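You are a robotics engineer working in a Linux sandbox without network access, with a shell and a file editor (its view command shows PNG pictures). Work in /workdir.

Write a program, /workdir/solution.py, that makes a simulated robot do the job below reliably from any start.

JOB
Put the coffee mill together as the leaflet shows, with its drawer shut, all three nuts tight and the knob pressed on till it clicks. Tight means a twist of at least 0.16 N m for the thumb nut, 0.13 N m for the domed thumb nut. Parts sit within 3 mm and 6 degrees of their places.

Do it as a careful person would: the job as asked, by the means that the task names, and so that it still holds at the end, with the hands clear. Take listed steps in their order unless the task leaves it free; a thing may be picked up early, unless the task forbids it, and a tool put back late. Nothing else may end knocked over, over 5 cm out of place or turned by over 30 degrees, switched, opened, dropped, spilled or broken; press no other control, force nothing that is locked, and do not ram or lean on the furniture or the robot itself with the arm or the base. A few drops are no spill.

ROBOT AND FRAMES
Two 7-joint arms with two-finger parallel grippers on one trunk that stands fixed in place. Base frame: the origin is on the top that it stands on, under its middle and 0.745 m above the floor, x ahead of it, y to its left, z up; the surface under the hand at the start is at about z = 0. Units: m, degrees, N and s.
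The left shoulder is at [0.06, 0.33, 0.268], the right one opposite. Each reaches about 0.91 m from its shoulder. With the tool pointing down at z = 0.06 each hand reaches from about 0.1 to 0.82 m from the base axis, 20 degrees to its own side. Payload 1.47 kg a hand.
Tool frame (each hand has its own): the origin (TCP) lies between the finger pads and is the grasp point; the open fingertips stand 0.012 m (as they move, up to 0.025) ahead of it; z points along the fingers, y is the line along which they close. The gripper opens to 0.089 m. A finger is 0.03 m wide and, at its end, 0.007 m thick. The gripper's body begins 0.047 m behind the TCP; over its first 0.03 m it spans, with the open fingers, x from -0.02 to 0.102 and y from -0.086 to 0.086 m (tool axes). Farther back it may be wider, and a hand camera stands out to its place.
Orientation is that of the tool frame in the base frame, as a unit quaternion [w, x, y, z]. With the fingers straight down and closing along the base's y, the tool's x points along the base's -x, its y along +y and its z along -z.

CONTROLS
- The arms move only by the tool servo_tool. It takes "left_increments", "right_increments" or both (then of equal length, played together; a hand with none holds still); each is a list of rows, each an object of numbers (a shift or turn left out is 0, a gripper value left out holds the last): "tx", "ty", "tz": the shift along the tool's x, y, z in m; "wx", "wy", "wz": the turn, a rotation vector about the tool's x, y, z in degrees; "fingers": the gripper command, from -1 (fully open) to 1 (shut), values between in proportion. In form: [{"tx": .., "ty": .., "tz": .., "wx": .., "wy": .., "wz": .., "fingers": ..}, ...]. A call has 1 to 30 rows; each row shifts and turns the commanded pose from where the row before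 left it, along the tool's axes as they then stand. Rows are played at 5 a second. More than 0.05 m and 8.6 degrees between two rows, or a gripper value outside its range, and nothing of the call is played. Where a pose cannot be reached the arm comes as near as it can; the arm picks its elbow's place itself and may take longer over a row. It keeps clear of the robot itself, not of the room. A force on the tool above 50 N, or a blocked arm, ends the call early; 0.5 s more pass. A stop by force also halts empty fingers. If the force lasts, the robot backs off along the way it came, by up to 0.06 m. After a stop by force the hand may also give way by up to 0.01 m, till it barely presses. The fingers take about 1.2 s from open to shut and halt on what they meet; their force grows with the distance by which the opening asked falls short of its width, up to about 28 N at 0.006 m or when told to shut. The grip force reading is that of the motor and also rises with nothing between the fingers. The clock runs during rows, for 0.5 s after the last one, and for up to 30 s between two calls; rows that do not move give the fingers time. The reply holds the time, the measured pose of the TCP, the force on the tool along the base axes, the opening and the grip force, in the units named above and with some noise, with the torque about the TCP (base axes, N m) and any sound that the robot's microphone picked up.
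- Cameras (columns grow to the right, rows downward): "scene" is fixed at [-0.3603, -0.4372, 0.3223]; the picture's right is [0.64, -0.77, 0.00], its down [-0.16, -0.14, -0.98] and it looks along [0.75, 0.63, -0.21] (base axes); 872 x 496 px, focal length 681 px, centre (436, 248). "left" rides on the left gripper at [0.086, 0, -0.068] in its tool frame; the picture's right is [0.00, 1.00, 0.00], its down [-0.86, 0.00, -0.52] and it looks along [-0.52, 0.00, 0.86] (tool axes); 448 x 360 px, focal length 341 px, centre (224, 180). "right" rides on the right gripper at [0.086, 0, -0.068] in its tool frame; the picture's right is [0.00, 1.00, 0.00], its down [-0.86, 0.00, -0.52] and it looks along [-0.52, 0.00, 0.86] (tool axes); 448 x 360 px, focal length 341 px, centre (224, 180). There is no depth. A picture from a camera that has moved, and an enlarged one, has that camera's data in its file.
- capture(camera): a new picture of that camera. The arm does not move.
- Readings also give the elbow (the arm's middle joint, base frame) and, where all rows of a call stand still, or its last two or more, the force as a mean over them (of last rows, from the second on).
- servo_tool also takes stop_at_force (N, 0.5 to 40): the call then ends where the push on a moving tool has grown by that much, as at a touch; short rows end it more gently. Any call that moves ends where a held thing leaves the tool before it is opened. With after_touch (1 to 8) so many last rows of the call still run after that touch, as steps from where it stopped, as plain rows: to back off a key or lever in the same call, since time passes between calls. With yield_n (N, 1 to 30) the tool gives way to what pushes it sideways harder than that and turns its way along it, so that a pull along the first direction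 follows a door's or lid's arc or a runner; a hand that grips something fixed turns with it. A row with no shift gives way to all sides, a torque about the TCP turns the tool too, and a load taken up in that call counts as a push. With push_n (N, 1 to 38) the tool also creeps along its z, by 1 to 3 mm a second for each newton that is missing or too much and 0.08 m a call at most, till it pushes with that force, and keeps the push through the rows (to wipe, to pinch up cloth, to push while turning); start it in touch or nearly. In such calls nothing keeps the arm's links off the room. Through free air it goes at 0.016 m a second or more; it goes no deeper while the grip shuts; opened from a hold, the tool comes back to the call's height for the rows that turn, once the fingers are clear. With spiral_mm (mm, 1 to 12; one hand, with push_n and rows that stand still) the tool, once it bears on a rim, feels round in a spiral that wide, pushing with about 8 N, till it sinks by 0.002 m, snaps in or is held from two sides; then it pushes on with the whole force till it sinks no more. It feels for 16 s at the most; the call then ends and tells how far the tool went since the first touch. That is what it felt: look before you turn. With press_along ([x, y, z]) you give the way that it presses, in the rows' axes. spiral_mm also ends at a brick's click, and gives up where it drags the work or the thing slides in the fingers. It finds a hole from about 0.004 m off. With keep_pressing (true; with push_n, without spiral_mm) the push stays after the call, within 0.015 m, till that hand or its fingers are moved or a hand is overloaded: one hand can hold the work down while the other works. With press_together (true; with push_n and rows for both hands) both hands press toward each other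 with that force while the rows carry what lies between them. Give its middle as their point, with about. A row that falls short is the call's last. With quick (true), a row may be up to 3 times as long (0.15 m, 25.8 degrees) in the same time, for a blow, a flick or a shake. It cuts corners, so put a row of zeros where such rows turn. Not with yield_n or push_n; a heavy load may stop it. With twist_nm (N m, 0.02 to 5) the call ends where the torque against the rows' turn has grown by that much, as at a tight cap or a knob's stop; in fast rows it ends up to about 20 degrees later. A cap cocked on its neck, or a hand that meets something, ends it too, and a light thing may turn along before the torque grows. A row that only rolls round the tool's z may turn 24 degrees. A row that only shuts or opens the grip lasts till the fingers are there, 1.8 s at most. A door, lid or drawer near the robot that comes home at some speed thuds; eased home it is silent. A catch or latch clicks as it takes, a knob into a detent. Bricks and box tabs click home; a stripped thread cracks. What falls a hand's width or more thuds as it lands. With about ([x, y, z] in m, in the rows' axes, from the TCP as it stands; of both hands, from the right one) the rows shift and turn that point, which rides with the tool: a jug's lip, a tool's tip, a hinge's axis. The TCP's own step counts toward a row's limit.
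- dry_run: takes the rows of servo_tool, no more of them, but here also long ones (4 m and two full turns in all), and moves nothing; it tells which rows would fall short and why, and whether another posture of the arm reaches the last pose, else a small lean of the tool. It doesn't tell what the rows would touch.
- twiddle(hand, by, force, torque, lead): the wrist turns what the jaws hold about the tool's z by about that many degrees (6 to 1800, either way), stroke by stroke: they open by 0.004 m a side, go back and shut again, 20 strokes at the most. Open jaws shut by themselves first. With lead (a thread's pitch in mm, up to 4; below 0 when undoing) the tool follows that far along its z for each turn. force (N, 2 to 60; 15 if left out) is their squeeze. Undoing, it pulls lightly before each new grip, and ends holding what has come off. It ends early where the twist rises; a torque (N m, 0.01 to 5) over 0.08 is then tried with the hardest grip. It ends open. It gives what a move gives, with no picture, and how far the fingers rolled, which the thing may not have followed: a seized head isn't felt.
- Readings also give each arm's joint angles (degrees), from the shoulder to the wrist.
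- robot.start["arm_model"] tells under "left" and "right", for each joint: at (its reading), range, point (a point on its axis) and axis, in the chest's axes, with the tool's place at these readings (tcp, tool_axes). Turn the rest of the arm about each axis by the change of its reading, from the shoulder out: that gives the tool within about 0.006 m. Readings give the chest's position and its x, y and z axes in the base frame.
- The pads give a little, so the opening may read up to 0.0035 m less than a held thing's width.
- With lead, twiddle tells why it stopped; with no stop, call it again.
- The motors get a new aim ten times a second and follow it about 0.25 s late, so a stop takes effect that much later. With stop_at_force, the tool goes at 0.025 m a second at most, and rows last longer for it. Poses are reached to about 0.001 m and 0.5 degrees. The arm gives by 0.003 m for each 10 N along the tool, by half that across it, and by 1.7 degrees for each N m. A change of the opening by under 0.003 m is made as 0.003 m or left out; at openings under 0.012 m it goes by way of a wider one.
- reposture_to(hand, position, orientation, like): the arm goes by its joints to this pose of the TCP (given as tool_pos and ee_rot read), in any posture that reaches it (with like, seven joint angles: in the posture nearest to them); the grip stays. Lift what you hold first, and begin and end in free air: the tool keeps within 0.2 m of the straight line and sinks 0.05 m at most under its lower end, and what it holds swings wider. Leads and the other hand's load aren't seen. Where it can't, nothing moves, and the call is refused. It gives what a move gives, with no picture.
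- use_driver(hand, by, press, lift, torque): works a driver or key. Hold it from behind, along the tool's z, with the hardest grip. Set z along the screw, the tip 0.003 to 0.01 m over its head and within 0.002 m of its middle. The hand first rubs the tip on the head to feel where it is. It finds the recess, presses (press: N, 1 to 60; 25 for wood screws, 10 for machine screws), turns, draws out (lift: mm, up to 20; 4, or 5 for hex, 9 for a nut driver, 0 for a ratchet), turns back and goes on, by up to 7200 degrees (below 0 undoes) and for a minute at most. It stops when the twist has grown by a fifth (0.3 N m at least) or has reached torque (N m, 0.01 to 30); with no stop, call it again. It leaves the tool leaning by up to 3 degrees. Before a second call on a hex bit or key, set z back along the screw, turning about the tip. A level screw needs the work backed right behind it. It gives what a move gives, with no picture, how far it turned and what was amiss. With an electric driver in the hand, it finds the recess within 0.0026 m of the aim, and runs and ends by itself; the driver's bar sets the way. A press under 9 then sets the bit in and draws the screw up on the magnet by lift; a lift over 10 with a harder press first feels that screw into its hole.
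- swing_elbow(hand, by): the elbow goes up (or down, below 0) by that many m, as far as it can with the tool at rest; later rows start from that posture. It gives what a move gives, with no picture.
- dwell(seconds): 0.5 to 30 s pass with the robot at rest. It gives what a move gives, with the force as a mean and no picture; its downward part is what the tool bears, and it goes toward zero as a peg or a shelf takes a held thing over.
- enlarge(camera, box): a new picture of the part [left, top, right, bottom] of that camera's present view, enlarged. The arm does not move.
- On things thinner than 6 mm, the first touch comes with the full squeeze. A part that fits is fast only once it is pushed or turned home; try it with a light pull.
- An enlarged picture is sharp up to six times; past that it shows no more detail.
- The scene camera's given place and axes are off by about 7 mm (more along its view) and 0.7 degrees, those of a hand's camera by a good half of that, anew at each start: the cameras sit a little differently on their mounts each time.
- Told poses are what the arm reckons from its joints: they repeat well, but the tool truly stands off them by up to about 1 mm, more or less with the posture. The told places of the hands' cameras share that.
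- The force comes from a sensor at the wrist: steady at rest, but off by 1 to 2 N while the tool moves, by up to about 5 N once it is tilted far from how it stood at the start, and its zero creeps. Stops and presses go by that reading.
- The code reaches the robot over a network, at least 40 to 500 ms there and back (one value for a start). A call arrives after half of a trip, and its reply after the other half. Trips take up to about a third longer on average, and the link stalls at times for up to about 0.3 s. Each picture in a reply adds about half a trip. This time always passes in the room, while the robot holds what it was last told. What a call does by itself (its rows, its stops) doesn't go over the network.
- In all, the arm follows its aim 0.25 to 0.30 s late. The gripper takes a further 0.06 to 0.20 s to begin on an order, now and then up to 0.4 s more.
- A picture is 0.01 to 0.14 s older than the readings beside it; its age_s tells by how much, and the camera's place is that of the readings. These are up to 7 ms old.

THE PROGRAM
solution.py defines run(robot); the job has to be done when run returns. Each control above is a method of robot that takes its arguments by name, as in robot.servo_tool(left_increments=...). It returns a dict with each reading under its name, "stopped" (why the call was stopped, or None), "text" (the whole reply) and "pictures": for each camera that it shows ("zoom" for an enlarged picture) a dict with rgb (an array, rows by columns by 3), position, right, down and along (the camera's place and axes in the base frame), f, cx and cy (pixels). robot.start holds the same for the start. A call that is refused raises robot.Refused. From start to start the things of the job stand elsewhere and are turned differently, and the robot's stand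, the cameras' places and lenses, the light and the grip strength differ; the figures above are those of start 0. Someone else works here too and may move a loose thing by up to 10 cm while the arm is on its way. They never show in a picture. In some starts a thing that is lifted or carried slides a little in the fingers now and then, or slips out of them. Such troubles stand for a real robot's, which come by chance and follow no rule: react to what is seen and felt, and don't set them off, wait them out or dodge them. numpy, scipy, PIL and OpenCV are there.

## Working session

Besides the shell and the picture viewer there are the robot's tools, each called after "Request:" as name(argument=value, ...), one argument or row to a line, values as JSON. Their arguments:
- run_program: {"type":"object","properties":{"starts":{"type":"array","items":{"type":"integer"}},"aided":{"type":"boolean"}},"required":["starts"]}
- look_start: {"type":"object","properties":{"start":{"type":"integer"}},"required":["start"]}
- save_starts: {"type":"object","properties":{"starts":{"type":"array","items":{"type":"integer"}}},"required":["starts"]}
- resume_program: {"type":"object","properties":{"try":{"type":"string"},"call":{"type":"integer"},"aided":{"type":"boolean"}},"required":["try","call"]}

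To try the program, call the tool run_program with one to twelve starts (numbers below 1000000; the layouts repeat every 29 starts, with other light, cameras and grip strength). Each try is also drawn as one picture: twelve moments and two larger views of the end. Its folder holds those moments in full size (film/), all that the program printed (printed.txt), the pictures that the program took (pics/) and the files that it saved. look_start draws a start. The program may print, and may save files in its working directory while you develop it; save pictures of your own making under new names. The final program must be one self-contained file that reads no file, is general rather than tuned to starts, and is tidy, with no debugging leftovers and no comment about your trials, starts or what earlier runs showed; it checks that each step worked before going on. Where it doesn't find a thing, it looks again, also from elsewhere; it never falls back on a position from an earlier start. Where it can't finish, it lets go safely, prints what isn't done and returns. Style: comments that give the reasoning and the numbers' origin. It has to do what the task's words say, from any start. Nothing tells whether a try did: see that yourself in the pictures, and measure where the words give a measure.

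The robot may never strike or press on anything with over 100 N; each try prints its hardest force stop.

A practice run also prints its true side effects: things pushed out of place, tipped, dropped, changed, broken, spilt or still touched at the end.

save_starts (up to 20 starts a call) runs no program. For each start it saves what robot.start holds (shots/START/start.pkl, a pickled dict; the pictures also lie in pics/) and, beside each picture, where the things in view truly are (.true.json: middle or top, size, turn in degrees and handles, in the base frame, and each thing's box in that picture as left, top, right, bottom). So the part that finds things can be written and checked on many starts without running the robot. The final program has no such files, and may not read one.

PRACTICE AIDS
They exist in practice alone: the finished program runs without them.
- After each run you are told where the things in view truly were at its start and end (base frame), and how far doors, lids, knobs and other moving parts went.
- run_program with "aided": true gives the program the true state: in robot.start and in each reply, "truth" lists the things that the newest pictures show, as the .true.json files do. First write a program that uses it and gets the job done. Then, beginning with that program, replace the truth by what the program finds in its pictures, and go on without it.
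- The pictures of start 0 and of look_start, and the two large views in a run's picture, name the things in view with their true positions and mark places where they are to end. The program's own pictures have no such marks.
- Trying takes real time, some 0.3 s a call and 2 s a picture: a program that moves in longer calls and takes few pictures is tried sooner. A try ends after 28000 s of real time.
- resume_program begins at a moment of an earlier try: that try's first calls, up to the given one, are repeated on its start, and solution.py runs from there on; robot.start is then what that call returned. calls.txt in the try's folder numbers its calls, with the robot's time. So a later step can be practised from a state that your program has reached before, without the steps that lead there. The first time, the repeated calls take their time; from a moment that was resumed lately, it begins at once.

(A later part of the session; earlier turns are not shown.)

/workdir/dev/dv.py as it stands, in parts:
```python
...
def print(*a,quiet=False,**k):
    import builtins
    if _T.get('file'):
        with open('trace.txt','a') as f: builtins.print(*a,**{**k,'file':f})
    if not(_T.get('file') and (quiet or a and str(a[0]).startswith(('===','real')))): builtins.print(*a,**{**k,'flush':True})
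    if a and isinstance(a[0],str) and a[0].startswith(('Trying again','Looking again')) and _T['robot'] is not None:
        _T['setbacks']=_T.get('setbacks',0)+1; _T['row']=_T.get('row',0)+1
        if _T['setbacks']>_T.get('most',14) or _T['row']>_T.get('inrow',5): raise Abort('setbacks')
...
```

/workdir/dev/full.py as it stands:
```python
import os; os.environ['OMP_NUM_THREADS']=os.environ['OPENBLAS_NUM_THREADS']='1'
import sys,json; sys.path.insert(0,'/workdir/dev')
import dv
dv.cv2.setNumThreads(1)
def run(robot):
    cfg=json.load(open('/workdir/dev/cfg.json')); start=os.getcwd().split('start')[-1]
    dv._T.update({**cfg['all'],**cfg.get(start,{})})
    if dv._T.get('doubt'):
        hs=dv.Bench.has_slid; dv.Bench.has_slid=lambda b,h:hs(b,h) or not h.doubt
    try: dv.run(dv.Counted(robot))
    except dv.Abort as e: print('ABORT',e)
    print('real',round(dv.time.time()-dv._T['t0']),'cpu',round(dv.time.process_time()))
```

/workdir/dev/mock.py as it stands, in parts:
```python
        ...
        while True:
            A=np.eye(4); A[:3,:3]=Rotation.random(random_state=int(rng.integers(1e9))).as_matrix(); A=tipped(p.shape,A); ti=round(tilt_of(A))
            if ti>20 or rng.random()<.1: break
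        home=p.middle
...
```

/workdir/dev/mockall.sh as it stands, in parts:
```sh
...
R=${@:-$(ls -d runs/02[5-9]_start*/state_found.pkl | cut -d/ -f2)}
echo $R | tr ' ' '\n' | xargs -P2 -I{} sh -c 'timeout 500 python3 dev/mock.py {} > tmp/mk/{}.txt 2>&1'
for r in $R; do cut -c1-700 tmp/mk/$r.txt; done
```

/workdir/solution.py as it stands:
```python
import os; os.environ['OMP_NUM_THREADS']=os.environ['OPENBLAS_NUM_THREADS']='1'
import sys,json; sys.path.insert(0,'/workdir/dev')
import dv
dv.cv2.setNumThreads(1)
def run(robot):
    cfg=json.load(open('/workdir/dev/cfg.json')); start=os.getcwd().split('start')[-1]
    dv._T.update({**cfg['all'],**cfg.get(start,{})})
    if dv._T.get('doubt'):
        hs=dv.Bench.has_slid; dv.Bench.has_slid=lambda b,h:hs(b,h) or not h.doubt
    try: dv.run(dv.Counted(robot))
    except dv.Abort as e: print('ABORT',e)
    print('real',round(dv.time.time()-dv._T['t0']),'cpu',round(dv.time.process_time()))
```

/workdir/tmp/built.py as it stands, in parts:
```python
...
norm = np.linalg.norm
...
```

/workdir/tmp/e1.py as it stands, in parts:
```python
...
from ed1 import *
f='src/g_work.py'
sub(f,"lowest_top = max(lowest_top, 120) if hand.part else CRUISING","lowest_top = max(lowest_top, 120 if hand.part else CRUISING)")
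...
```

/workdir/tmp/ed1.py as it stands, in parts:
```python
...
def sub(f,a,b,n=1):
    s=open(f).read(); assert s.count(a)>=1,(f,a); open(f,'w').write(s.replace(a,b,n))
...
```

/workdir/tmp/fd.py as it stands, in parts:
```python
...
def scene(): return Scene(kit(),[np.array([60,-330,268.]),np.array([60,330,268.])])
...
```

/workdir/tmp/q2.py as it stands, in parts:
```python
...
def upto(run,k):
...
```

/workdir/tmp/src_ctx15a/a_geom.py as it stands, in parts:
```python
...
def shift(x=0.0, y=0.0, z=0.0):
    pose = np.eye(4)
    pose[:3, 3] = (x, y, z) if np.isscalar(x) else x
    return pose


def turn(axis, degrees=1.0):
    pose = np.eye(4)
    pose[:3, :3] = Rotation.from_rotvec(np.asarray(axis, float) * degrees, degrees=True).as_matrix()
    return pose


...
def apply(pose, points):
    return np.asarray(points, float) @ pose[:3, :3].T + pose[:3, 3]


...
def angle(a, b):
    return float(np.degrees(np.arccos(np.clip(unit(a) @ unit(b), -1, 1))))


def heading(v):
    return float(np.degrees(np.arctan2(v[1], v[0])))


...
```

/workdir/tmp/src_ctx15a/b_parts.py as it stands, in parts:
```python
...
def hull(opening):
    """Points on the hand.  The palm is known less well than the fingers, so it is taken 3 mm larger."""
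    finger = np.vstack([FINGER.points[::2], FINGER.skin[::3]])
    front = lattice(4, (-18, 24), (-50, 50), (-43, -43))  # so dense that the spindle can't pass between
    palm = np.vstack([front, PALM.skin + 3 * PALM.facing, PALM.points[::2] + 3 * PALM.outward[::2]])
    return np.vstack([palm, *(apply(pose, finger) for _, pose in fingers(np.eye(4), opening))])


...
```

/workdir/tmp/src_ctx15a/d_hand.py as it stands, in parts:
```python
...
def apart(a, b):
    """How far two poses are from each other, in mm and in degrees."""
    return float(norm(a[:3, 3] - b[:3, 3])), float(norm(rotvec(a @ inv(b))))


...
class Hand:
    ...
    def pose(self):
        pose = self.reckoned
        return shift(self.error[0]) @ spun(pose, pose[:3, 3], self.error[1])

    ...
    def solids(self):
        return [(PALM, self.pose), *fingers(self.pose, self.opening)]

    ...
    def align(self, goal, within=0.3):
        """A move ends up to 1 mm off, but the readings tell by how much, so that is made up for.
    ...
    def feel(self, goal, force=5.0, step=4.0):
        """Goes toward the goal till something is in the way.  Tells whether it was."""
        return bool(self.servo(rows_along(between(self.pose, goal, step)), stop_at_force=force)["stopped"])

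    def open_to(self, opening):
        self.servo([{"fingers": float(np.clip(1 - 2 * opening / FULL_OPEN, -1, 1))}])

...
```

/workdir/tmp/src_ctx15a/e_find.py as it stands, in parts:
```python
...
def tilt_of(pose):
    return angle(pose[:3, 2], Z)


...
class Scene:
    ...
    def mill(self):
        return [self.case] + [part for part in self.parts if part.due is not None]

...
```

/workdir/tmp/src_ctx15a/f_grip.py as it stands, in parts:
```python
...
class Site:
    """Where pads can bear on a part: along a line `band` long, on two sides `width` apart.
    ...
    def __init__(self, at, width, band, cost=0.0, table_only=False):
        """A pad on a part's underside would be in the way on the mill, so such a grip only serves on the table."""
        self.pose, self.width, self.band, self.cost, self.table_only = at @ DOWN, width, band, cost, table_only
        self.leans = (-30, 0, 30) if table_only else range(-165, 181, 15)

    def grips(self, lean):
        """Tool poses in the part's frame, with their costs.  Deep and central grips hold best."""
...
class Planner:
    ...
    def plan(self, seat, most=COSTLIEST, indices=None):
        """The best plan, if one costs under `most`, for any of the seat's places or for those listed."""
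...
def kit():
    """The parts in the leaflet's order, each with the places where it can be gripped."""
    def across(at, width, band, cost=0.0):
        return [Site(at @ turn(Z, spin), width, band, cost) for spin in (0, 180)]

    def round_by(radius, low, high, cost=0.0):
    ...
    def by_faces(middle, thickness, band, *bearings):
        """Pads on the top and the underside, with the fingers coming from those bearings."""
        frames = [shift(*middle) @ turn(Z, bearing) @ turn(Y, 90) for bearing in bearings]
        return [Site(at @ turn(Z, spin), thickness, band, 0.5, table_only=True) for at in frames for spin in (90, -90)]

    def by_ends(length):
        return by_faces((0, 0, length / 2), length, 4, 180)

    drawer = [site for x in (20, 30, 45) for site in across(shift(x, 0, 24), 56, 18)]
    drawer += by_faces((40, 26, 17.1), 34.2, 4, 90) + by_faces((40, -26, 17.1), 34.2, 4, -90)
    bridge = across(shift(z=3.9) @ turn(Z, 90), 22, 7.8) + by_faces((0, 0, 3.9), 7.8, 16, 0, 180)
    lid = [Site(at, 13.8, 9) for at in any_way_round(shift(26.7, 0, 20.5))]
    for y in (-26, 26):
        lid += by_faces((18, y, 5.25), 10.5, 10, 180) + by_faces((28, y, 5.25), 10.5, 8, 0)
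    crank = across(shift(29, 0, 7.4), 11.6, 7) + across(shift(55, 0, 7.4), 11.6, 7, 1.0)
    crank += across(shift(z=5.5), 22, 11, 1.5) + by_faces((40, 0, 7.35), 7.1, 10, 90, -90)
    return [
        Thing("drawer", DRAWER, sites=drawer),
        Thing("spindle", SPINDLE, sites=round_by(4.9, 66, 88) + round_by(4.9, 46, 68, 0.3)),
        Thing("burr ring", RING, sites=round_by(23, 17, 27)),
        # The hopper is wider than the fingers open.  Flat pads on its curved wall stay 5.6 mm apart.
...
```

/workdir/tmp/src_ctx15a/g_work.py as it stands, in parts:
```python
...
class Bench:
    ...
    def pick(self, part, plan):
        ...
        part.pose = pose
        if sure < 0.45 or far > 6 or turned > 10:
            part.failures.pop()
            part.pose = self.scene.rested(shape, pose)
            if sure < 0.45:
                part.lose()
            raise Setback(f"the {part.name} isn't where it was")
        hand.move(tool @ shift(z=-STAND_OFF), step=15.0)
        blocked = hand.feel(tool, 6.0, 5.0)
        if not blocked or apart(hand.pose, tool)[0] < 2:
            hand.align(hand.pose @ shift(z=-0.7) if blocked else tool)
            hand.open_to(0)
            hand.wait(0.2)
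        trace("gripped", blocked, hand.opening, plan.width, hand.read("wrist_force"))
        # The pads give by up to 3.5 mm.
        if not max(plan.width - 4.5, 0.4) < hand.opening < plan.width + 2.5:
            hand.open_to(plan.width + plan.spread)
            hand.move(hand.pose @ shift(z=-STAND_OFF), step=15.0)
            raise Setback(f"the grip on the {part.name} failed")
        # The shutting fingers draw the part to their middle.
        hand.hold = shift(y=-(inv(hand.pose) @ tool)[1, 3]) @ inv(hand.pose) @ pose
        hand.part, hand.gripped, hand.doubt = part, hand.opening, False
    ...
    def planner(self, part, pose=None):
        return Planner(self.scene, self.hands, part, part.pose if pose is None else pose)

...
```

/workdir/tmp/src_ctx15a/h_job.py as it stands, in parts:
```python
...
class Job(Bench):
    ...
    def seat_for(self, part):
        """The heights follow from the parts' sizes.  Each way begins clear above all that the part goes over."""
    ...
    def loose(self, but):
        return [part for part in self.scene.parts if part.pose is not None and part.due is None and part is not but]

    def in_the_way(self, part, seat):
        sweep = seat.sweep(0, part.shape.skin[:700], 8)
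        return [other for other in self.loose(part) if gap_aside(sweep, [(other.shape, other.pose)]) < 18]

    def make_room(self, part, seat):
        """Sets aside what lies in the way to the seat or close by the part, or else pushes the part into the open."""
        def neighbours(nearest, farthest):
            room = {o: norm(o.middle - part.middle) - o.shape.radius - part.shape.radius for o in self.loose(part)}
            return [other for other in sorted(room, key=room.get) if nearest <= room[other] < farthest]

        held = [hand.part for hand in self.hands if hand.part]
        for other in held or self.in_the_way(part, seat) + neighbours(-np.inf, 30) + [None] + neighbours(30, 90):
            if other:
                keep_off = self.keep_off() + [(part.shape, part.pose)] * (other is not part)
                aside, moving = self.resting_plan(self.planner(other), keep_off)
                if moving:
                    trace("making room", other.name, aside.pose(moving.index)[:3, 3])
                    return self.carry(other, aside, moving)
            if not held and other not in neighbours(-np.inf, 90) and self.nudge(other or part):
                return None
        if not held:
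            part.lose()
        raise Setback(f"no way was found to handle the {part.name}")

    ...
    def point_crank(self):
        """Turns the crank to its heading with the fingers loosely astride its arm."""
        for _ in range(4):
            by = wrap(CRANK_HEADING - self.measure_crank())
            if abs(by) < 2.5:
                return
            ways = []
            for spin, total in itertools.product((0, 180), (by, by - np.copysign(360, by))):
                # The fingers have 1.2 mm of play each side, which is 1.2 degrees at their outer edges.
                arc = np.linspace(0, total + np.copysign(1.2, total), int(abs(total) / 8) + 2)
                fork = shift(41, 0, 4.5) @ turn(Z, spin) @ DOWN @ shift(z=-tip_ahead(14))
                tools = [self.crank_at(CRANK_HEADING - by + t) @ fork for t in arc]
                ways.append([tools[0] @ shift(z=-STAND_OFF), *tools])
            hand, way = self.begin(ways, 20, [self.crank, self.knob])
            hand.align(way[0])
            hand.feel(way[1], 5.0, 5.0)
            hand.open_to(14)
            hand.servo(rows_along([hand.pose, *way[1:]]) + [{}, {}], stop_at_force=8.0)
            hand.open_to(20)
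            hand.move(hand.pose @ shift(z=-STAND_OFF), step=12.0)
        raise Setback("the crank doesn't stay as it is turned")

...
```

```bash
cd /workdir && python3 - <<'E'
import sys; sys.path.insert(0,'tmp')
from ed1 import *
sub('src/g_work.py','''        blocked = hand.feel(tool, 6.0, 5.0)
        if not blocked or apart(hand.pose, tool)[0] < 2:
            hand.align(hand.pose @ shift(z=-0.7) if blocked else tool)
            hand.open_to(0)
''','''        blocked = hand.feel(tool, 6.0, 5.0)
        if not blocked or apart(hand.pose, tool)[0] < 2:
            hand.align(hand.pose @ shift(z=-0.7) if blocked else tool)
        if apart(hand.pose, tool)[0] < 2 + (not blocked):
            hand.open_to(0)
''')
E
cat > tmp/br1.py <<'E'
import sys; sys.path.insert(0,'tmp')
from q2 import *
b=upto('027_start11',4); p=b.bridge; print(p.pose[:3,3],heading(p.pose[:,0]))
for T in (shift(424,-24,10)@turn(Z,70),shift(300,-150,10)@turn(Z,20),shift(330,330,10)@turn(Z,20),shift(200,150,0)@turn(Z,20)):
    p.pose=T; t=time.time(); pl=b.planner(p); plan=pl.plan(b.seat_for(p)); print(T[:3,3],round(gap(apply(T,p.shape.skin)+Z,b.scene.solids(p)),1),plan and (round(plan.cost,1),plan.hand.name,plan.grip[:3,3],round(angle(plan.grip[:3,2],-Z))),round(time.time()-t))
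for s in p.sites[:1]:
    for c,g in s.grips(0): print(round(c,2),g[:3,3], 'tip',apply(g,hull(24))[:,2].min().round(1))
E
python3 tmp/br1.py
```

```text
[380.39 -81.3   18.53] -0.16171138766022566
[424. -24.  10.] 0.8 None 6
[ 300. -150.   10.] -4.6 None 2
[330. 330.  10.] 1.8 (np.float64(3.1), 'left', array([ 0.  ,  0.  , 25.31]), 0) 1
[200. 150.   0.] 1.0 None 1
1.4 [-0.   -0.   25.31] tip 0.4
0.65 [-0.   -0.   23.81] tip -1.1
0.21 [-0.   -0.   22.31] tip -2.6
0.12 [-0.   -0.   20.31] tip -4.6
0.07 [-0.   -0.   17.81] tip -7.1
0.04 [-0.   -0.   13.81] tip -11.1
0.02 [-0.   -0.    8.81] tip -16.1
1.58 [-0.   -6.   25.31] tip 0.4
0.83 [-0.   -6.   23.81] tip -1.1
0.39 [-0.   -6.   22.31] tip -2.6
0.3 [-0.   -6.   20.31] tip -4.6
0.25 [-0.   -6.   17.81] tip -7.1
0.22 [-0.   -6.   13.81] tip -11.1
0.2 [-0.   -6.    8.81] tip -16.1
1.58 [ 0.    6.   25.31] tip 0.4
0.83 [ 0.    6.   23.81] tip -1.1
0.39 [ 0.    6.   22.31] tip -2.6
0.3 [ 0.    6.   20.31] tip -4.6
0.25 [ 0.    6.   17.81] tip -7.1
0.22 [ 0.    6.   13.81] tip -11.1
0.2 [0.   6.   8.81] tip -16.1
1.9 [ -0.   -10.    25.31] tip 0.4
1.15 [ -0.   -10.    23.81] tip -1.1
0.71 [ -0.   -10.    22.31] tip -2.6
0.62 [ -0.   -10.    20.31] tip -4.6
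0.57 [ -0.   -10.    17.81] tip -7.1
0.54 [ -0.   -10.    13.81] tip -11.1
0.52 [ -0.   -10.     8.81] tip -16.1
1.9 [ 0.   10.   25.31] tip 0.4
1.15 [ 0.   10.   23.81] tip -1.1
0.71 [ 0.   10.   22.31] tip -2.6
0.62 [ 0.   10.   20.31] tip -4.6
0.57 [ 0.   10.   17.81] tip -7.1
0.54 [ 0.   10.   13.81] tip -11.1
0.52 [ 0.   10.    8.81] tip -16.1
2.25 [ -0.   -13.    25.31] tip 0.4
2.25 [ 0.   13.   25.31] tip 0.4
```

```bash
cd /workdir && python3 - <<'E'
import sys; sys.path.insert(0,'tmp')
from ed1 import *
sub('src/f_grip.py','''    bridge = across(shift(z=3.9) @ turn(Z, 90), 22, 7.8) + by_faces((0, 0, 3.9), 7.8, 16, 0, 180)
''','''    bridge = across(shift(z=3.9) @ turn(Z, 90), 22, 7.8) + by_faces((0, 0, 3.9), 7.8, 16, 0, 180)
    bridge += across(shift(z=4.9) @ turn(Z, 90), 22, 5.8, 0.5)  # for when it lies flat, without its battens
''')
sub('dev/mock.py',"""ti=round(tilt_of(A))
""","""A=A@turn(X,180) if p.shape in(BRIDGE,WHEEL) and tilt_of(A)>91 else A; ti=round(tilt_of(A))
""")
sub('dev/mock.py',"if ti>20 or rng.random()<.1: break","if ti>20 or rng.random()<float(os.environ.get('UP',.1)): break")
E
sed -i 's/^for s in p.sites.*//; s/^    for c,g in s.grips.*//' tmp/br1.py; python3 tmp/br1.py
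(UP=1 FH=500 FUZZ=31 K='[4]' N=10 timeout 520 python3 dev/mock.py 035_start99 > tmp/mk/g4.txt 2>&1 &) ; UP=1 FH=500 FUZZ=32 K='[0,1,2,3,5,7,9,10,11]' N=24 timeout 520 python3 dev/mock.py 035_start99 > tmp/mk/g5.txt 2>&1; cut -c1-300 tmp/mk/g4.txt tmp/mk/g5.txt
```

```text
[380.39 -81.3   18.53] -0.16171138766022566
[424. -24.  10.] 0.8 (np.float64(3.5), 'right', array([-0.  , -0.  , 26.31]), 0) 7
[ 300. -150.   10.] -4.6 None 3
[330. 330.  10.] 1.8 (np.float64(2.6), 'left', array([ 0.  ,  0.  , 26.31]), 0) 2
[200. 150.   0.] 1.0 (np.float64(4.6), 'left', array([ 0.  ,  7.01, 28.95]), 15) 2
ok  027_start6 bridge bar 0 [411. -40.  14.] n=1 5s 90 
BAD 027_start8 bridge bar 0 [353. -93.  14.] n=7 155s 90 making room half lid  | plan half lid right 0.5 0 | rests 0 | making room crank  | plan crank left 1.5 0 | rests 0 | making room notched wheel  | plan notched wheel right 2.7 0 | rests 0 | making room notched wheel  | plan notched
ok  028_start27 bridge bar 0 [ 408. -210.   14.] n=1 3s 90 
ok  028_start21 bridge bar 0 [ 250. -195.   14.] n=1 2s 90 
BAD 027_start9 bridge bar 0 [379. -78.  14.] n=7 90s 90 making room crank  | plan crank right 1.5 0 | rests 0 | making room half lid  | plan half lid left 0.5 0 | rests 0 | making room notched wheel  | plan notched wheel right 2.6 0 | rests 0 | making room crank  | plan crank left 1.5 
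ok  027_start11 bridge bar 90 [328. -50.  21.] n=2 64s 90 down 45.0 None | plan left 3.5 0 | rests 0 |  2.6 0 | plan left 2.6 0
ok  027_start13 bridge bar 0 [371. -58.  14.] n=1 3s 90 
BAD 025_start1 bridge bar 90 [ 331. -165.   21.] n=7 112s 90 making room half lid  | plan half lid right 0.5 0 | rests 0 | making room crank  | plan crank right 2.3 0 | rests 0 | making room half lid  | plan half lid right 1.5 12 | rests 0 | making room half lid  | plan half lid right 1.5 1
ok  028_start23 bridge bar 0 [322. -95.  14.] n=1 2s 90 
ok  026_start7 bridge bar 0 [ 433. -203.   14.] n=1 2s 90 
ok  025_start7 crank 90 [305. -93.  20.] n=2 42s 90 down 35.0 None | plan left 4.0 2 | rests 0 |  1.9 0 | plan left 1.9 0
ok  027_start10 half lid 131 [428.  30.  21.] n=2 87s 90 down 35.0 None | plan left 3.7 41 | rests 0 |  0.7 0 | plan left 0.7 0
ok  027_start8 thumb nut 90 [220. -79.  21.] n=2 22s 90 down 90.0 6.1 | plan right 0.8 0 | rests 90 |  3.7 30 | plan right 3.7 60
   SHORT right [405.53 -94.47  59.02] [  31.82    3.47   -3.44  160.26  159.18   44.63 -173.  ] ['carry', 'pick', 'pick', 'feel']
ok  027_start9 domed nut 180 [ 446. -203.   20.] n=3 81s 90 down 105.0 None | plan right 4.2 60 | rests 90 |  4.4 30 | plan right 4.4 60 | !!the grip on the failed |  4.7 30 | plan left 4.7 60
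ok  028_start19 half lid 131 [427. -51.  21.] n=2 93s 90 down 35.0 None | plan right 4.0 41 | rests 0 |  1.6 15 | plan right 1.6 15
ok  025_start7 domed nut 90 [ 529. -194.   10.] n=2 67s 79 down 75.0 6.4 | plan right 1.6 0 | rests 90 |  4.4 30 | plan left 4.4 60
ok  028_start27 hopper 0 [384. 467.  21.] n=1 4s 90 
ok  027_start8 hopper 58 [363. 454.  44.] n=1 3s 90 
ok  028_start26 spindle 98 [461. 230.  20.] n=1 5s 90 
ok  025_start0 hopper 58 [377. 461.  44.] n=1 2s 90 
ok  028_start18 burr ring 90 [332. 324.  33.] n=2 52s 90 down 0.0 7.5 | plan left 3.8 33 | rests 0 |  3.2 30 | plan left 3.2 30
ok  027_start2 hopper 58 [357. 461.  34.] n=1 2s 90 
ok  026_start4 hopper 58 [425. 310.  44.] n=1 3s 90 
ok  027_start11 thumb nut 90 [255.   2.  21.] n=1 3s 90 
Timeout (0:08:20)!
Thread 0x00007fd650f0c780 (most recent call first):
  File "/workdir/src/a_geom.py", line 269 in gap
  File "/workdir/src/f_grip.py", line 78 in room_to_grip
  File "/workdir/src/f_grip.py", line 149 in judge
  File "/workdir/src/f_grip.py", line 108 in refine
  File "/workdir/src/f_grip.py", line 181 in plan
  File "/workdir/src/g_work.py", line 583 in resting_plan
  File "/workdir/src/h_job.py", line 110 in bring
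  File "/workdir/dev/mock.py", line 177 in <module>
```

```bash
cd /workdir && sed -n 236,289p src/a_geom.py
```

```text
            hidden[todo] = d < -0.3 * self.cell
            depth[todo] += np.maximum(d, 2 * self.cell)
            todo = todo[~hidden[todo] & (depth[todo] < nearest[todo] + self.radius)]
        return hidden

    def edges(self, eye, most):
        """Evenly spread points (as indices) on the outlines and creases that the eye sees."""
        ray = eye - self.points
        a, b = (ray * self.first).sum(1) > 0, (ray * self.second).sum(1) > 0
        index = np.flatnonzero((a != b) | (self.crease & a))
        seen = norm(np.cross(unit(ray[index]), self.along[index]), axis=1) * self.length[index]
        run = np.cumsum(seen)
        index = np.unique(index[np.searchsorted(run, (np.arange(most) + 0.5) / most * run[-1])])
        return index[~self.hides(self.points[index] + 0.6 * self.cell * self.outward[index], eye)]


class Vast(Shape):
    distance = Shape.exact  # too large for a table of distances


def gap(points, solids, most=20.0):
    """How far the points keep from the table and from the solids (shape, pose), up to `most`."""
    least = min(most, points[:, 2].min())
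    low, high = points.min(0), points.max(0)
    for shape, pose in solids:
        middle = apply(pose, shape.middle)
        if least < 0 or norm(middle - np.clip(middle, low, high)) > shape.radius + least:
            continue
        local = (points - pose[:3, 3]) @ pose[:3, :3]
        local = local[(np.abs(local - shape.middle) < shape.high - shape.middle + least).all(1)]
        if len(local):
            rough = shape.distance(local)
            if rough.min() < least + shape.cell:
                least = min(least, shape.exact(local[np.argsort(rough)[:60]]).min())
    return least


def gap_aside(points, solids):
    """As gap(), but with the table left out, by lifting everything well above it."""
    return gap(points + 50 * Z, [(shape, shift(z=50) @ pose) for shape, pose in solids])


def gap_bounds(poses, points, solids, most=5.0):
    """For each pose, a distance that gap() can't exceed.  This is quick with few points."""
    poses = np.array(poses)
    points = points @ poses[:, :3, :3].transpose(0, 2, 1) + poses[:, None, :3, 3]
    least, low, high = np.minimum(points[..., 2].min(1), most), points.min(1), points.max(1)
    for shape, pose in solids:
        middle = apply(pose, shape.middle)
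        near = np.flatnonzero((norm(middle - np.clip(middle, low, high), axis=1) < shape.radius + most) & (least > 0))
        local = (points[near] - pose[:3, 3]) @ pose[:3, :3]
        which, index = np.nonzero((np.abs(local - shape.middle) < shape.high - shape.middle + most).all(-1))
        np.minimum.at(least, near[which], shape.distance(local[which, index]) + 0.5 * shape.cell)
    return least
```

```bash
cd /workdir && python3 - <<'E'
import sys; sys.path.insert(0,'tmp')
from ed1 import *
sub('src/h_job.py','''        def neighbours(nearest, farthest):
            room = {o: norm(o.middle - part.middle) - o.shape.radius - part.shape.radius for o in self.loose(part)}
            return [other for other in sorted(room, key=room.get) if nearest <= room[other] < farthest]

        held = [hand.part for hand in self.hands if hand.part]
        for other in held or self.in_the_way(part, seat) + neighbours(-np.inf, 30) + [None] + neighbours(30, 90):
''','''        def from_above(thing):
            return apply(thing.pose, thing.shape.skin[:300])[:, :2]

        def neighbours(nearest, farthest):
            return [other for other in sorted(room, key=room.get) if nearest <= room[other] < farthest]

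        room = {other: KDTree(from_above(part)).query(from_above(other))[0].min() for other in self.loose(part)}
        held = [hand.part for hand in self.hands if hand.part]
        for other in held or self.in_the_way(part, seat) + neighbours(0, 35) + [None] + neighbours(35, 90):
''')
sub('src/h_job.py',"neighbours(-np.inf, 90)","neighbours(0, 90)")
sub('src/f_grip.py','''    def across(at, width, band, cost=0.0):
        return [Site(at @ turn(Z, spin), width, band, cost) for spin in (0, 180)]
''','''    def across(at, width, band, cost=0.0, table_only=False):
        return [Site(at @ turn(Z, spin), width, band, cost, table_only) for spin in (0, 180)]
''')
sub('src/f_grip.py','''    bridge += across(shift(z=4.9) @ turn(Z, 90), 22, 5.8, 0.5)  # for when it lies flat, without its battens
''','''    for y in (0, -38, 38):  # for when it lies flat, maybe between its battens
        bridge += across(shift(0, y, 4.9) @ turn(Z, 90), 22, 5.8, 0.5, table_only=y != 0)
''')
sub('src/f_grip.py','''        """A pad on a part's underside would be in the way on the mill, so such a grip only serves on the table."""
''','''        """Some grips only serve on the table, since a finger would be in the way on the mill."""
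''')
E
python3 dev/lint.py x
(UP=1 FH=400 FUZZ=31 K='[4]' N=10 timeout 420 python3 dev/mock.py 035_start99 > tmp/mk/g4.txt 2>&1 &) ; FH=400 timeout 420 python3 dev/mock.py 027_start8 > tmp/mk/g5.txt 2>&1; FH=300 timeout 300 python3 dev/mock.py 028_start27 >> tmp/mk/g5.txt 2>&1; sleep 20; cut -c1-400 tmp/mk/g4.txt tmp/mk/g5.txt
```

```text
2750 lines
ok  027_start6 bridge bar 0 [411. -40.  14.] n=1 5s 90 
ok  027_start8 bridge bar 0 [353. -93.  14.] n=2 10s 90 down 0.0 None | plan left 4.1 0 | rests 0 |  3.2 0 | plan left 3.2 0
ok  028_start27 bridge bar 0 [ 408. -210.   14.] n=1 2s 90 
ok  028_start21 bridge bar 0 [ 250. -195.   14.] n=1 2s 90 
ok  027_start9 bridge bar 0 [379. -78.  14.] n=2 12s 90 down 0.0 None | plan left 4.6 0 | rests 0 |  3.4 0 | plan left 3.4 0
ok  027_start11 bridge bar 90 [328. -50.  21.] n=2 60s 90 down 45.0 None | plan left 3.5 0 | rests 0 |  2.6 0 | plan left 2.6 0
ok  027_start13 bridge bar 0 [371. -58.  14.] n=1 3s 90 
BAD 025_start1 bridge bar 90 [ 331. -165.   21.] n=7 122s 90 making room crank  | plan crank right 2.3 0 | rests 0 | making room half lid  | plan half lid right 0.5 0 | rests 0 | making room half lid  | plan half lid right 0.6 11 | rests 0 | making room notched wheel  | plan notched wheel l
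ok  028_start23 bridge bar 0 [322. -95.  14.] n=1 3s 90 
ok  026_start7 bridge bar 0 [ 433. -203.   14.] n=1 2s 90 
027_start8
   [8s] to seat drawer 2.3 tilt 15 | plan drawer left 2.3 tilt 15 grip [25.  0. 43.]
   [7s] to seat domed nut 2.1 tilt 0 | plan domed nut left 2.1 tilt 0 | holding 2.1 right 18.5
   [6s] setting down [ 207. -133.   24.] 90.0 None | plan knob right 1.9 tilt 30 | rests 84 | to seat knob 3.1 tilt 30 | plan knob right 3.1 tilt 54
   -> done calls 525 cpu 68 {'room': (90, 'right', 'start'), 'arms': (203, 'left', 'crank')}
028_start27
   [5s] to seat drawer 0.3 tilt 15 | plan drawer left 0.3 tilt 14 grip [30.  0. 26.]
   [92s] nudge thumb nut [-75.   0.   0.] 1.2 44.0 | rests 180 | setting down [ 259. -106.   25.] 105.0 None | plan thumb nut right 7.3 tilt 60 | rests 90 | to seat thumb nut 4.4 tilt 45 | plan thumb nut left 4.4 tilt 45
   [5s] to seat domed nut 2.1 tilt 0 | plan domed nut right 2.1 tilt 0 | holding 2.0 left 18.5
   -> done calls 540 cpu 151 {'room': (90, 'left', 'start'), 'arms': (203, 'right', 'crank')}
```

```bash
cd /workdir && pkill -f mock.py; python3 dev/lint.py x; cmp solution.py dev/full.py && cat dev/cfg.json && cp -r src tmp/src_ctx15b
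```

```text
2750 lines
{"all":{"limit":7500,"inrow":7,"most":20,"file":1}}
```

Request:
run_program(
  starts=[137,138,139,141],
  aided=true,
)

```text
start 137: the program ran to its end; ended at 2840 s after 1425 calls; force stops 0; side effects: none; picture: runs/039_start137/film.png
truly, at the start (base frame, m): mill case middle [0.29, 0.09, 0.071], turned -90.0 degrees; grounds drawer middle [0.223, 0.353, 0.03], turned -7.0 degrees; burr spindle middle [0.42, 0.182, 0.056], turned -12.0 degrees; burr ring middle [0.31, 0.226, 0.024], turned 33.0 degrees; copper hopper middle [0.413, 0.345, 0.031], turned 105.0 degrees; bridge bar middle [0.33, -0.13, 0.022], turned -90.0 degrees; half lid middle [0.411, -0.007, 0.023], turned -101.0 degrees; half lid middle [0.429, -0.206, 0.024], turned -110.0 degrees; notched wheel middle [0.321, -0.025, 0.016], turned 25.0 degrees; mill crank middle [0.243, -0.107, 0.022], turned -15.0 degrees; thumb nut middle [0.257, -0.042, 0.017], turned -46.0 degrees; thumb nut middle [0.153, -0.153, 0.009], turned -43.0 degrees; crank knob middle [0.143, -0.205, 0.014], turned -88.0 degrees; domed thumb nut middle [0.448, -0.104, 0.01], turned -152.0 degrees; mill leaflet middle [0.58, 0.21, 0.133], turned -90.0 degrees; hopper board middle [0.3, 0.31, 0.013], turned -90.0 degrees
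truly, at the end (base frame, m): mill case middle [0.29, 0.09, 0.071], turned -90.0 degrees; grounds drawer middle [0.268, 0.089, 0.032], turned -90.0 degrees; burr spindle middle [0.298, 0.09, 0.109], turned 79.0 degrees; burr ring middle [0.298, 0.091, 0.08], turned 11.0 degrees; copper hopper middle [0.298, 0.092, 0.101], turned 166.0 degrees; bridge bar middle [0.298, 0.091, 0.126], turned -90.0 degrees; half lid middle [0.328, 0.091, 0.129], turned -90.0 degrees; half lid middle [0.27, 0.092, 0.129], turned 90.0 degrees; notched wheel middle [0.298, 0.09, 0.136], turned 135.0 degrees; mill crank middle [0.297, 0.051, 0.154], turned -91.0 degrees; thumb nut middle [0.298, 0.035, 0.137], turned -64.0 degrees; thumb nut middle [0.298, 0.145, 0.137], turned -131.0 degrees; crank knob middle [0.297, 0.01, 0.172], turned 12.0 degrees; domed thumb nut middle [0.298, 0.09, 0.165], turned 44.0 degrees; yellow t-shirt middle [0.393, -0.378, 0.032], its own corners (two of the hem, then the upper outer ends) [[0.314, -0.383, 0.001], [0.386, -0.375, 0.001], [0.442, -0.477, 0.001], [0.338, -0.302, 0.001]], the middle of its top edge [0.477, -0.401, 0.005], 20% lying open; red-checked towel middle [0.42, 0.536, 0.026], its own corners [[0.405, 0.516, 0.001], [0.522, 0.499, 0.007], [0.396, 0.493, 0.049], [0.288, 0.504, 0.009]], 16% lying open
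drawer ([223.0, 353.0, 29.0], 0); spindle ([419.0, 182.0, 56.0], 0); burr ring ([309.0, 226.0, 24.0], 0); hopper ([412.0, 345.0, 31.0], 0); bridge bar ([329.0, -130.0, 22.0], 2); thumb nut ([256.0, -42.0, 17.0], 0); thumb nut ([153.0, -153.0, 9.0], 20); half lid ([410.0, -7.0, 24.0], 14); half lid ([428.0, -205.0, 23.0], 0); notched wheel ([320.0, -25.0, 16.0], 0); crank ([242.0, -107.0, 22.0], 0); domed nut ([447.0, -104.0, 10.0], 0); knob ([142.0, -205.0, 14.0], 90); [([299.0, 311.0], True), ([300.0, -130.0], False)] [481.88 210.09]
The mill is put together.
real 4140 cpu 183

start 138: the program ran to its end; ended at 2499 s after 1613 calls; force stops 0; side effects: none; picture: runs/039_start138/film.png
truly, at the start (base frame, m): mill case middle [0.34, 0.19, 0.071], turned -90.0 degrees; burr spindle middle [0.446, 0.308, 0.066], turned 74.0 degrees; burr ring middle [0.342, 0.336, 0.024], turned 74.0 degrees; copper hopper middle [0.425, 0.465, 0.031], turned -90.0 degrees; bridge bar middle [0.38, -0.03, 0.022], turned -90.0 degrees; half lid middle [0.45, 0.032, 0.024], turned -90.0 degrees; half lid middle [0.453, -0.137, 0.024], turned 13.0 degrees; notched wheel middle [0.385, 0.072, 0.016], turned 86.0 degrees; mill crank middle [0.308, -0.103, 0.022], turned 97.0 degrees; thumb nut middle [0.32, 0.07, 0.017], turned 112.0 degrees; thumb nut middle [0.518, -0.076, 0.007], turned 73.0 degrees; crank knob middle [0.165, -0.132, 0.014], turned -111.0 degrees; domed thumb nut middle [0.204, -0.064, 0.01], turned -117.0 degrees; mill leaflet middle [0.622, 0.294, 0.133], turned -88.0 degrees; crank board middle [0.35, -0.03, 0.009], turned -90.0 degrees; hopper board middle [0.35, 0.41, 0.013], turned -90.0 degrees
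truly, at the end (base frame, m): mill case middle [0.34, 0.19, 0.071], turned -90.0 degrees; grounds drawer middle [0.318, 0.19, 0.032], turned -90.0 degrees; burr spindle middle [0.348, 0.189, 0.109], turned 170.0 degrees; copper hopper middle [0.348, 0.19, 0.101], turned -72.0 degrees; bridge bar middle [0.348, 0.189, 0.126], turned -90.0 degrees; half lid middle [0.377, 0.19, 0.129], turned -89.0 degrees; half lid middle [0.318, 0.191, 0.129], turned 89.0 degrees; notched wheel middle [0.348, 0.189, 0.136], turned -180.0 degrees; mill crank middle [0.348, 0.15, 0.154], turned -90.0 degrees; thumb nut middle [0.348, 0.135, 0.137], turned -91.0 degrees; thumb nut middle [0.348, 0.245, 0.138], turned 123.0 degrees; crank knob middle [0.349, 0.108, 0.171], turned -138.0 degrees; domed thumb nut middle [0.348, 0.188, 0.165], turned 11.0 degrees; hopper board middle [0.35, 0.41, 0.013], turned -90.0 degrees; yellow t-shirt middle [0.443, -0.278, 0.032], its own corners (two of the hem, then the upper outer ends) [[0.364, -0.283, 0.001], [0.436, -0.275, 0.001], [0.492, -0.377, 0.001], [0.388, -0.202, 0.001]], the middle of its top edge [0.527, -0.301, 0.005], 20% lying open; red-checked towel middle [0.47, 0.636, 0.026], its own corners [[0.455, 0.616, 0.001], [0.572, 0.599, 0.007], [0.446, 0.593, 0.049], [0.338, 0.604, 0.009]], 16% lying open
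drawer ([269.0, 510.0, 28.0], 0); spindle ([446.0, 307.0, 65.0], 0); burr ring ([342.0, 335.0, 23.0], 0); hopper ([425.0, 464.0, 30.0], 0); bridge bar ([381.0, -30.0, 22.0], 2); thumb nut ([519.0, -76.0, 7.0], 0); thumb nut ([320.0, 69.0, 17.0], 0); half lid ([452.0, 32.0, 24.0], 0); half lid ([453.0, -137.0, 23.0], 0); notched wheel ([386.0, 72.0, 16.0], 0); crank ([308.0, -103.0, 22.0], 0); domed nut ([204.0, -65.0, 10.0], 0); knob ([165.0, -134.0, 14.0], 90); [([350.0, 410.0], True), ([350.0, -31.0], False)] [525.32 289.85]
Trying again, as the burr ring has slid in the fingers.
Trying again, as the burr ring has slid too far in the fingers.
Trying again, as the thumb nut slipped out of the fingers.
Trying again, as the thumb nut slipped out of the fingers.
Trying again, as the half lid has slid in the fingers.
The mill is put together.
real 3941 cpu 330

start 139: the program ran to its end; ended at 2379 s after 1420 calls; force stops 0; side effects: none; picture: runs/039_start139/film.png
truly, at the start (base frame, m): mill case middle [0.34, 0.09, 0.071], turned -90.0 degrees; grounds drawer middle [0.263, 0.383, 0.03], turned -104.0 degrees; burr spindle middle [0.491, 0.212, 0.056], turned 18.0 degrees; burr ring middle [0.356, 0.214, 0.024], turned 75.0 degrees; copper hopper middle [0.441, 0.34, 0.031], turned 118.0 degrees; bridge bar middle [0.38, -0.13, 0.022], turned -90.0 degrees; half lid middle [0.466, -0.028, 0.024], turned -79.0 degrees; half lid middle [0.356, -0.238, 0.024], turned -174.0 degrees; notched wheel middle [0.209, -0.083, 0.013], turned 1.0 degrees; mill crank middle [0.536, -0.146, 0.012], turned -45.0 degrees; thumb nut middle [0.245, -0.04, 0.017], turned -90.0 degrees; thumb nut middle [0.454, -0.181, 0.017], turned -142.0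 degrees; crank knob middle [0.172, -0.166, 0.014], turned 74.0 degrees; domed thumb nut middle [0.523, -0.257, 0.01], turned -47.0 degrees; mill leaflet middle [0.63, 0.21, 0.133], turned -90.0 degrees; hopper board middle [0.35, 0.31, 0.013], turned -90.0 degrees
truly, at the end (base frame, m): mill case middle [0.34, 0.09, 0.071], turned -90.0 degrees; grounds drawer middle [0.318, 0.089, 0.032], turned -90.0 degrees; burr spindle middle [0.348, 0.09, 0.109], turned 171.0 degrees; burr ring middle [0.348, 0.09, 0.08], turned -18.0 degrees; copper hopper middle [0.348, 0.091, 0.101], turned 173.0 degrees; bridge bar middle [0.348, 0.091, 0.126], turned -90.0 degrees; half lid middle [0.378, 0.091, 0.129], turned -90.0 degrees; half lid middle [0.319, 0.092, 0.129], turned 90.0 degrees; notched wheel middle [0.348, 0.09, 0.136], turned -15.0 degrees; mill crank middle [0.349, 0.052, 0.154], turned -88.0 degrees; thumb nut middle [0.348, 0.035, 0.137], turned 89.0 degrees; thumb nut middle [0.348, 0.145, 0.137], turned 98.0 degrees; crank knob middle [0.35, 0.01, 0.172], turned -154.0 degrees; domed thumb nut middle [0.348, 0.09, 0.165], turned 22.0 degrees; yellow t-shirt middle [0.443, -0.378, 0.032], its own corners (two of the hem, then the upper outer ends) [[0.364, -0.383, 0.001], [0.436, -0.375, 0.001], [0.492, -0.477, 0.001], [0.388, -0.302, 0.001]], the middle of its top edge [0.527, -0.401, 0.005], 20% lying open; red-checked towel middle [0.47, 0.536, 0.026], its own corners [[0.455, 0.516, 0.001], [0.572, 0.499, 0.007], [0.446, 0.493, 0.049], [0.338, 0.504, 0.009]], 16% lying open
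drawer ([262.0, 383.0, 30.0], 0); spindle ([491.0, 213.0, 56.0], 0); burr ring ([355.0, 215.0, 25.0], 0); hopper ([441.0, 341.0, 32.0], 0); bridge bar ([379.0, -129.0, 22.0], 2); thumb nut ([244.0, -39.0, 17.0], 0); thumb nut ([453.0, -179.0, 16.0], 0); half lid ([465.0, -27.0, 23.0], 0); half lid ([356.0, -237.0, 23.0], 0); notched wheel ([209.0, -82.0, 14.0], 32); crank ([535.0, -144.0, 12.0], 2); domed nut ([523.0, -255.0, 10.0], 0); knob ([172.0, -165.0, 14.0], 90); [([349.0, 310.0], True), ([349.0, -129.0], False)] [532.73 211.12]
Trying again, as the crank isn't where it was.
The mill is put together.
real 3615 cpu 174

start 141: the program ran to its end; ended at 2351 s after 1456 calls; force stops 0; side effects: none; picture: runs/039_start141/film.png
truly, at the start (base frame, m): mill case middle [0.34, 0.09, 0.071], turned -90.0 degrees; grounds drawer middle [0.253, 0.386, 0.03], turned 154.0 degrees; burr spindle middle [0.47, 0.214, 0.066], turned 121.0 degrees; burr ring middle [0.331, 0.228, 0.024], turned 102.0 degrees; copper hopper middle [0.448, 0.315, 0.031], turned -153.0 degrees; bridge bar middle [0.38, -0.13, 0.022], turned -90.0 degrees; half lid middle [0.497, -0.064, 0.02], turned 84.0 degrees; half lid middle [0.538, -0.197, 0.014], turned -73.0 degrees; notched wheel middle [0.31, -0.072, 0.016], turned -134.0 degrees; mill crank middle [0.307, -0.213, 0.022], turned 88.0 degrees; thumb nut middle [0.398, -0.002, 0.012], turned -165.0 degrees; thumb nut middle [0.229, -0.096, 0.017], turned -99.0 degrees; crank knob middle [0.191, -0.169, 0.014], turned -111.0 degrees; domed thumb nut middle [0.318, -0.13, 0.02], turned 158.0 degrees; crank board middle [0.35, -0.13, 0.009], turned -90.0 degrees; mill leaflet middle [0.625, 0.215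, 0.133], turned -91.0 degrees
truly, at the end (base frame, m): mill case middle [0.34, 0.09, 0.071], turned -90.0 degrees; grounds drawer middle [0.318, 0.089, 0.032], turned -90.0 degrees; burr spindle middle [0.348, 0.089, 0.109], turned 79.0 degrees; burr ring middle [0.348, 0.09, 0.08], turned -6.0 degrees; copper hopper middle [0.348, 0.09, 0.101], turned -150.0 degrees; bridge bar middle [0.348, 0.09, 0.126], turned -90.0 degrees; half lid middle [0.319, 0.09, 0.129], turned 90.0 degrees; half lid middle [0.377, 0.089, 0.129], turned -90.0 degrees; notched wheel middle [0.348, 0.089, 0.136], turned -92.0 degrees; mill crank middle [0.347, 0.05, 0.154], turned -91.0 degrees; thumb nut middle [0.348, 0.145, 0.137], turned 60.0 degrees; thumb nut middle [0.348, 0.035, 0.137], turned 105.0 degrees; crank knob middle [0.347, 0.008, 0.171], turned -33.0 degrees; domed thumb nut middle [0.348, 0.088, 0.165], turned -48.0 degrees; yellow t-shirt middle [0.443, -0.379, 0.032], its own corners (two of the hem, then the upper outer ends) [[0.364, -0.383, 0.001], [0.436, -0.375, 0.001], [0.492, -0.477, 0.001], [0.388, -0.302, 0.001]], the middle of its top edge [0.527, -0.401, 0.005], 20% lying open; red-checked towel middle [0.47, 0.536, 0.026], its own corners [[0.455, 0.516, 0.001], [0.573, 0.499, 0.007], [0.446, 0.493, 0.049], [0.338, 0.504, 0.009]], 16% lying open
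drawer ([253.0, 385.0, 28.0], 0); spindle ([471.0, 213.0, 65.0], 0); burr ring ([331.0, 227.0, 23.0], 0); hopper ([448.0, 314.0, 30.0], 0); bridge bar ([380.0, -131.0, 22.0], 1); thumb nut ([230.0, -97.0, 17.0], 0); thumb nut ([399.0, -3.0, 12.0], 68); half lid ([539.0, -198.0, 14.0], 0); half lid ([497.0, -65.0, 20.0], 32); notched wheel ([310.0, -73.0, 16.0], 0); crank ([307.0, -213.0, 21.0], 0); domed nut ([318.0, -130.0, 20.0], 0); knob ([191.0, -170.0, 14.0], 90); [([351.0, -131.0], False), ([350.0, 310.0], True)] [529.26 215.53]
Trying again, as the burr ring isn't where it was.
Trying again, as the spindle's square wasn't made out.
Trying again, as the domed nut slipped out of the fingers.
The mill is put together.
real 3773 cpu 220
```

```bash
cd /workdir; for d in runs/03[789]_start*; do f=$d/trace.txt; [ -f $f ] || f=$d/printed.txt; echo "$d $(grep -E '^#[0-9]+ crank ' $f | awk '{printf "%s(%s) ", $4,$3}')"; done; grep -B4 -A8 "square wasn't" runs/039_start141/trace.txt | cut -c1-260
```

```text
runs/037_start117 -90.43(0.75) -91.03(0.8) -90.35(0.57) -90.24(0.57) 
runs/037_start125 
runs/037_start134 -90.32(0.76) -90.24(0.76) -89.37(0.6) -89.18(0.59) 
runs/037_start140 -89.36(0.71) -89.09(0.77) -88.21(0.54) -88.29(0.54) 
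runs/038_start127 -91.34(0.68) -93.39(0.7) -91.43(0.72) -90.88(0.57) -90.91(0.56) 
runs/038_start129 -90.08(0.71) -91.06(0.76) -90.12(0.57) -90.18(0.57) 
runs/038_start135 -90.21(0.73) -90.56(0.71) -89.7(0.64) -89.7(0.65) 
runs/038_start154 -90.08(0.69) -91.28(0.72) -90.62(0.55) -90.86(0.57) 
runs/039_start137 -90.18(0.74) -91.21(0.8) -91.13(0.57) -91.09(0.56) 
runs/039_start138 -89.79(0.66) -91.37(0.68) -89.19(0.6) -89.86(0.6) 
runs/039_start139 -89.52(0.67) -89.43(0.71) -88.51(0.64) -88.33(0.62) 
runs/039_start141 -90.49(0.67) -91.45(0.72) -91.35(0.55) -91.11(0.55) 
real 2312 MB 425
#1087 square [-0.3  0.3  0.3] [(57, 0.3), (65, 0.36), (67, 0.36), (69, 0.35), (87, 0.36), (87, 0.36), (0, 0.36), (18, 0.29), (40, 0.32)] [v112]
#1097 case 0.83 [-0.3  0.1 -0.6] -0.39 [v113]
#1097  
Trying again, as the spindle's square wasn't made out.
#1102 square [-0.  -0.  -1.7] [(61, 0.62), (61, 0.62), (61, 0.63), (68, 0.64), (72, 0.62), (73, 0.61), (11, 0.48), (18, 0.48), (38, 0.48)] [v114]
#1123 square [-0.4  0.1 -0.1] [(84, 0.7), (85, 0.7), (88, 0.68), (6, 0.62), (34, 0.5), (56, 0.48), (84, 0.7), (84, 0.7), (84, 0.7)] [v115]
#1143 square [0.1 0.3 0.1] [(1, 0.72), (1, 0.73), (1, 0.72), (12, 0.65), (48, 0.54), (49, 0.54), (60, 0.51), (1, 0.72), (1, 0.72)] [v116]
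#1143 to seat crank 2.1 tilt 0 
#1143 plan crank right 2.1 tilt 0 grip [29.   0.  28.8] 14 
#1155 before pick 0.7 [ 0.1 -0.5  1. ] 0.0 [v117]
#1163 gripped False 12.0 11.6 [-0.2 -0.2 -0.1] 
#1164 in hand 0.73 [ 0.   0.1 -0.1] [ 0.2 -0.8 -0.3] [v118]
```

```bash
cd /workdir && python3 - <<'E'
import sys; sys.path.insert(0,'tmp')
from ed1 import *
sub('src/g_work.py','''        if not blocked or apart(hand.pose, tool)[0] < 2:
            hand.align(hand.pose @ shift(z=-0.7) if blocked else tool)
        if apart(hand.pose, tool)[0] < 2 + (not blocked):
            hand.open_to(0)
''','''        if apart(hand.pose, tool)[0] < (2 if blocked else 5):
            hand.align(hand.pose @ shift(z=-0.7) if blocked else tool)
            hand.open_to(0)
''')
sub('src/h_job.py','''            if abs(by) < 2.5:
                return
''','''            if abs(by) < 2.1:  # 3 mm at the knob
                return
''')
E
python3 dev/lint.py x; python3 dev/build.py; wc solution.py; sed -n 1,60p solution.py; grep -n -i -E "trace|checkpoint|truth|open\(|import |start [0-9]|trial|earlier|debug|TODO|print\(" solution.py
```

```text
2749 lines
2749 lines
  2748  18183 145593 solution.py
"""Puts the coffee mill together in the leaflet's order.

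The leaflet's steps are: drawer, burr spindle, burr ring, hopper, bridge bar, two thumb nuts, two half
lids, notched wheel, crank, domed nut and knob.

Every part has a model made of turned and extruded pieces.  The hands' cameras survey the table, and
each part is located by fitting its model's edges to pictures from several sides.  For each step, a
planner picks a hand and a grip that suit both where the part lies and where it is to go; if there is
none, the part is set down elsewhere and taken anew.  Seats are measured again with the part in hand,
the last millimetres are gone by feel, and each step is checked by pictures, twist or click.  When a
check fails, the step is tried again from a fresh look.
"""
import bisect
import collections
import contextlib
import functools
import heapq
import itertools

import cv2
import numpy as np
from scipy import ndimage
from scipy.spatial import ConvexHull, KDTree
from scipy.spatial.transform import Rotation

# ---------------------------------------------------------------------------------------------
# Poses are 4 x 4 matrices.  Lengths are in mm and angles in degrees, except in calls to the robot.
# ---------------------------------------------------------------------------------------------
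X, Y, Z = np.eye(3)
norm = np.linalg.norm


def unit(v):
    return v / np.maximum(norm(v, axis=-1, keepdims=True), 1e-9)


def shift(x=0.0, y=0.0, z=0.0):
    pose = np.eye(4)
    pose[:3, 3] = (x, y, z) if np.isscalar(x) else x
    return pose


def turn(axis, degrees=1.0):
    pose = np.eye(4)
    pose[:3, :3] = Rotation.from_rotvec(np.asarray(axis, float) * degrees, degrees=True).as_matrix()
    return pose


def inv(pose):
    return np.linalg.inv(pose)


def apply(pose, points):
    return np.asarray(points, float) @ pose[:3, :3].T + pose[:3, 3]


def rotvec(pose):
    return Rotation.from_matrix(pose[:3, :3]).as_rotvec(degrees=True)


13:import bisect
14:import collections
15:import contextlib
16:import functools
17:import heapq
18:import itertools
20:import cv2
21:import numpy as np
22:from scipy import ndimage
23:from scipy.spatial import ConvexHull, KDTree
24:from scipy.spatial.transform import Rotation
231:        todo = np.flatnonzero(norm(points + nearest[:, None] * ray - self.middle, axis=1) < self.radius)
234:        while len(todo):
235:            d = self.distance(points[todo] + depth[todo, None] * ray[todo])
236:            hidden[todo] = d < -0.3 * self.cell
237:            depth[todo] += np.maximum(d, 2 * self.cell)
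238:            todo = todo[~hidden[todo] & (depth[todo] < nearest[todo] + self.radius)]
1169:def footprint(shape, pose, margin):
1179:    return np.any([np.zeros(CELLS.shape[:2], bool)] + [footprint(*solid, margin) for solid in solids], axis=0)
1304:                maps[footprint(shape, pose, 8)] = 0
1324:                        self.bare |= footprint(shape, pose, 10)
1825:            maps[~footprint(CASE, self.scene.case.pose, 10)] = 0
2376:                # The tips are below the part's middle, and start 5 mm behind all of it that lies in their lane.
2701:        while todo := [part for part in self.scene.parts if not part.done]:
2702:            part = todo[0]
2712:                print(f"Trying again, as {setback}.")
2742:            print(f"Looking again, as {setback}.")
2748:    print("Not fitted: " + ", ".join(left) + "." if left else "The mill is put together.")
```

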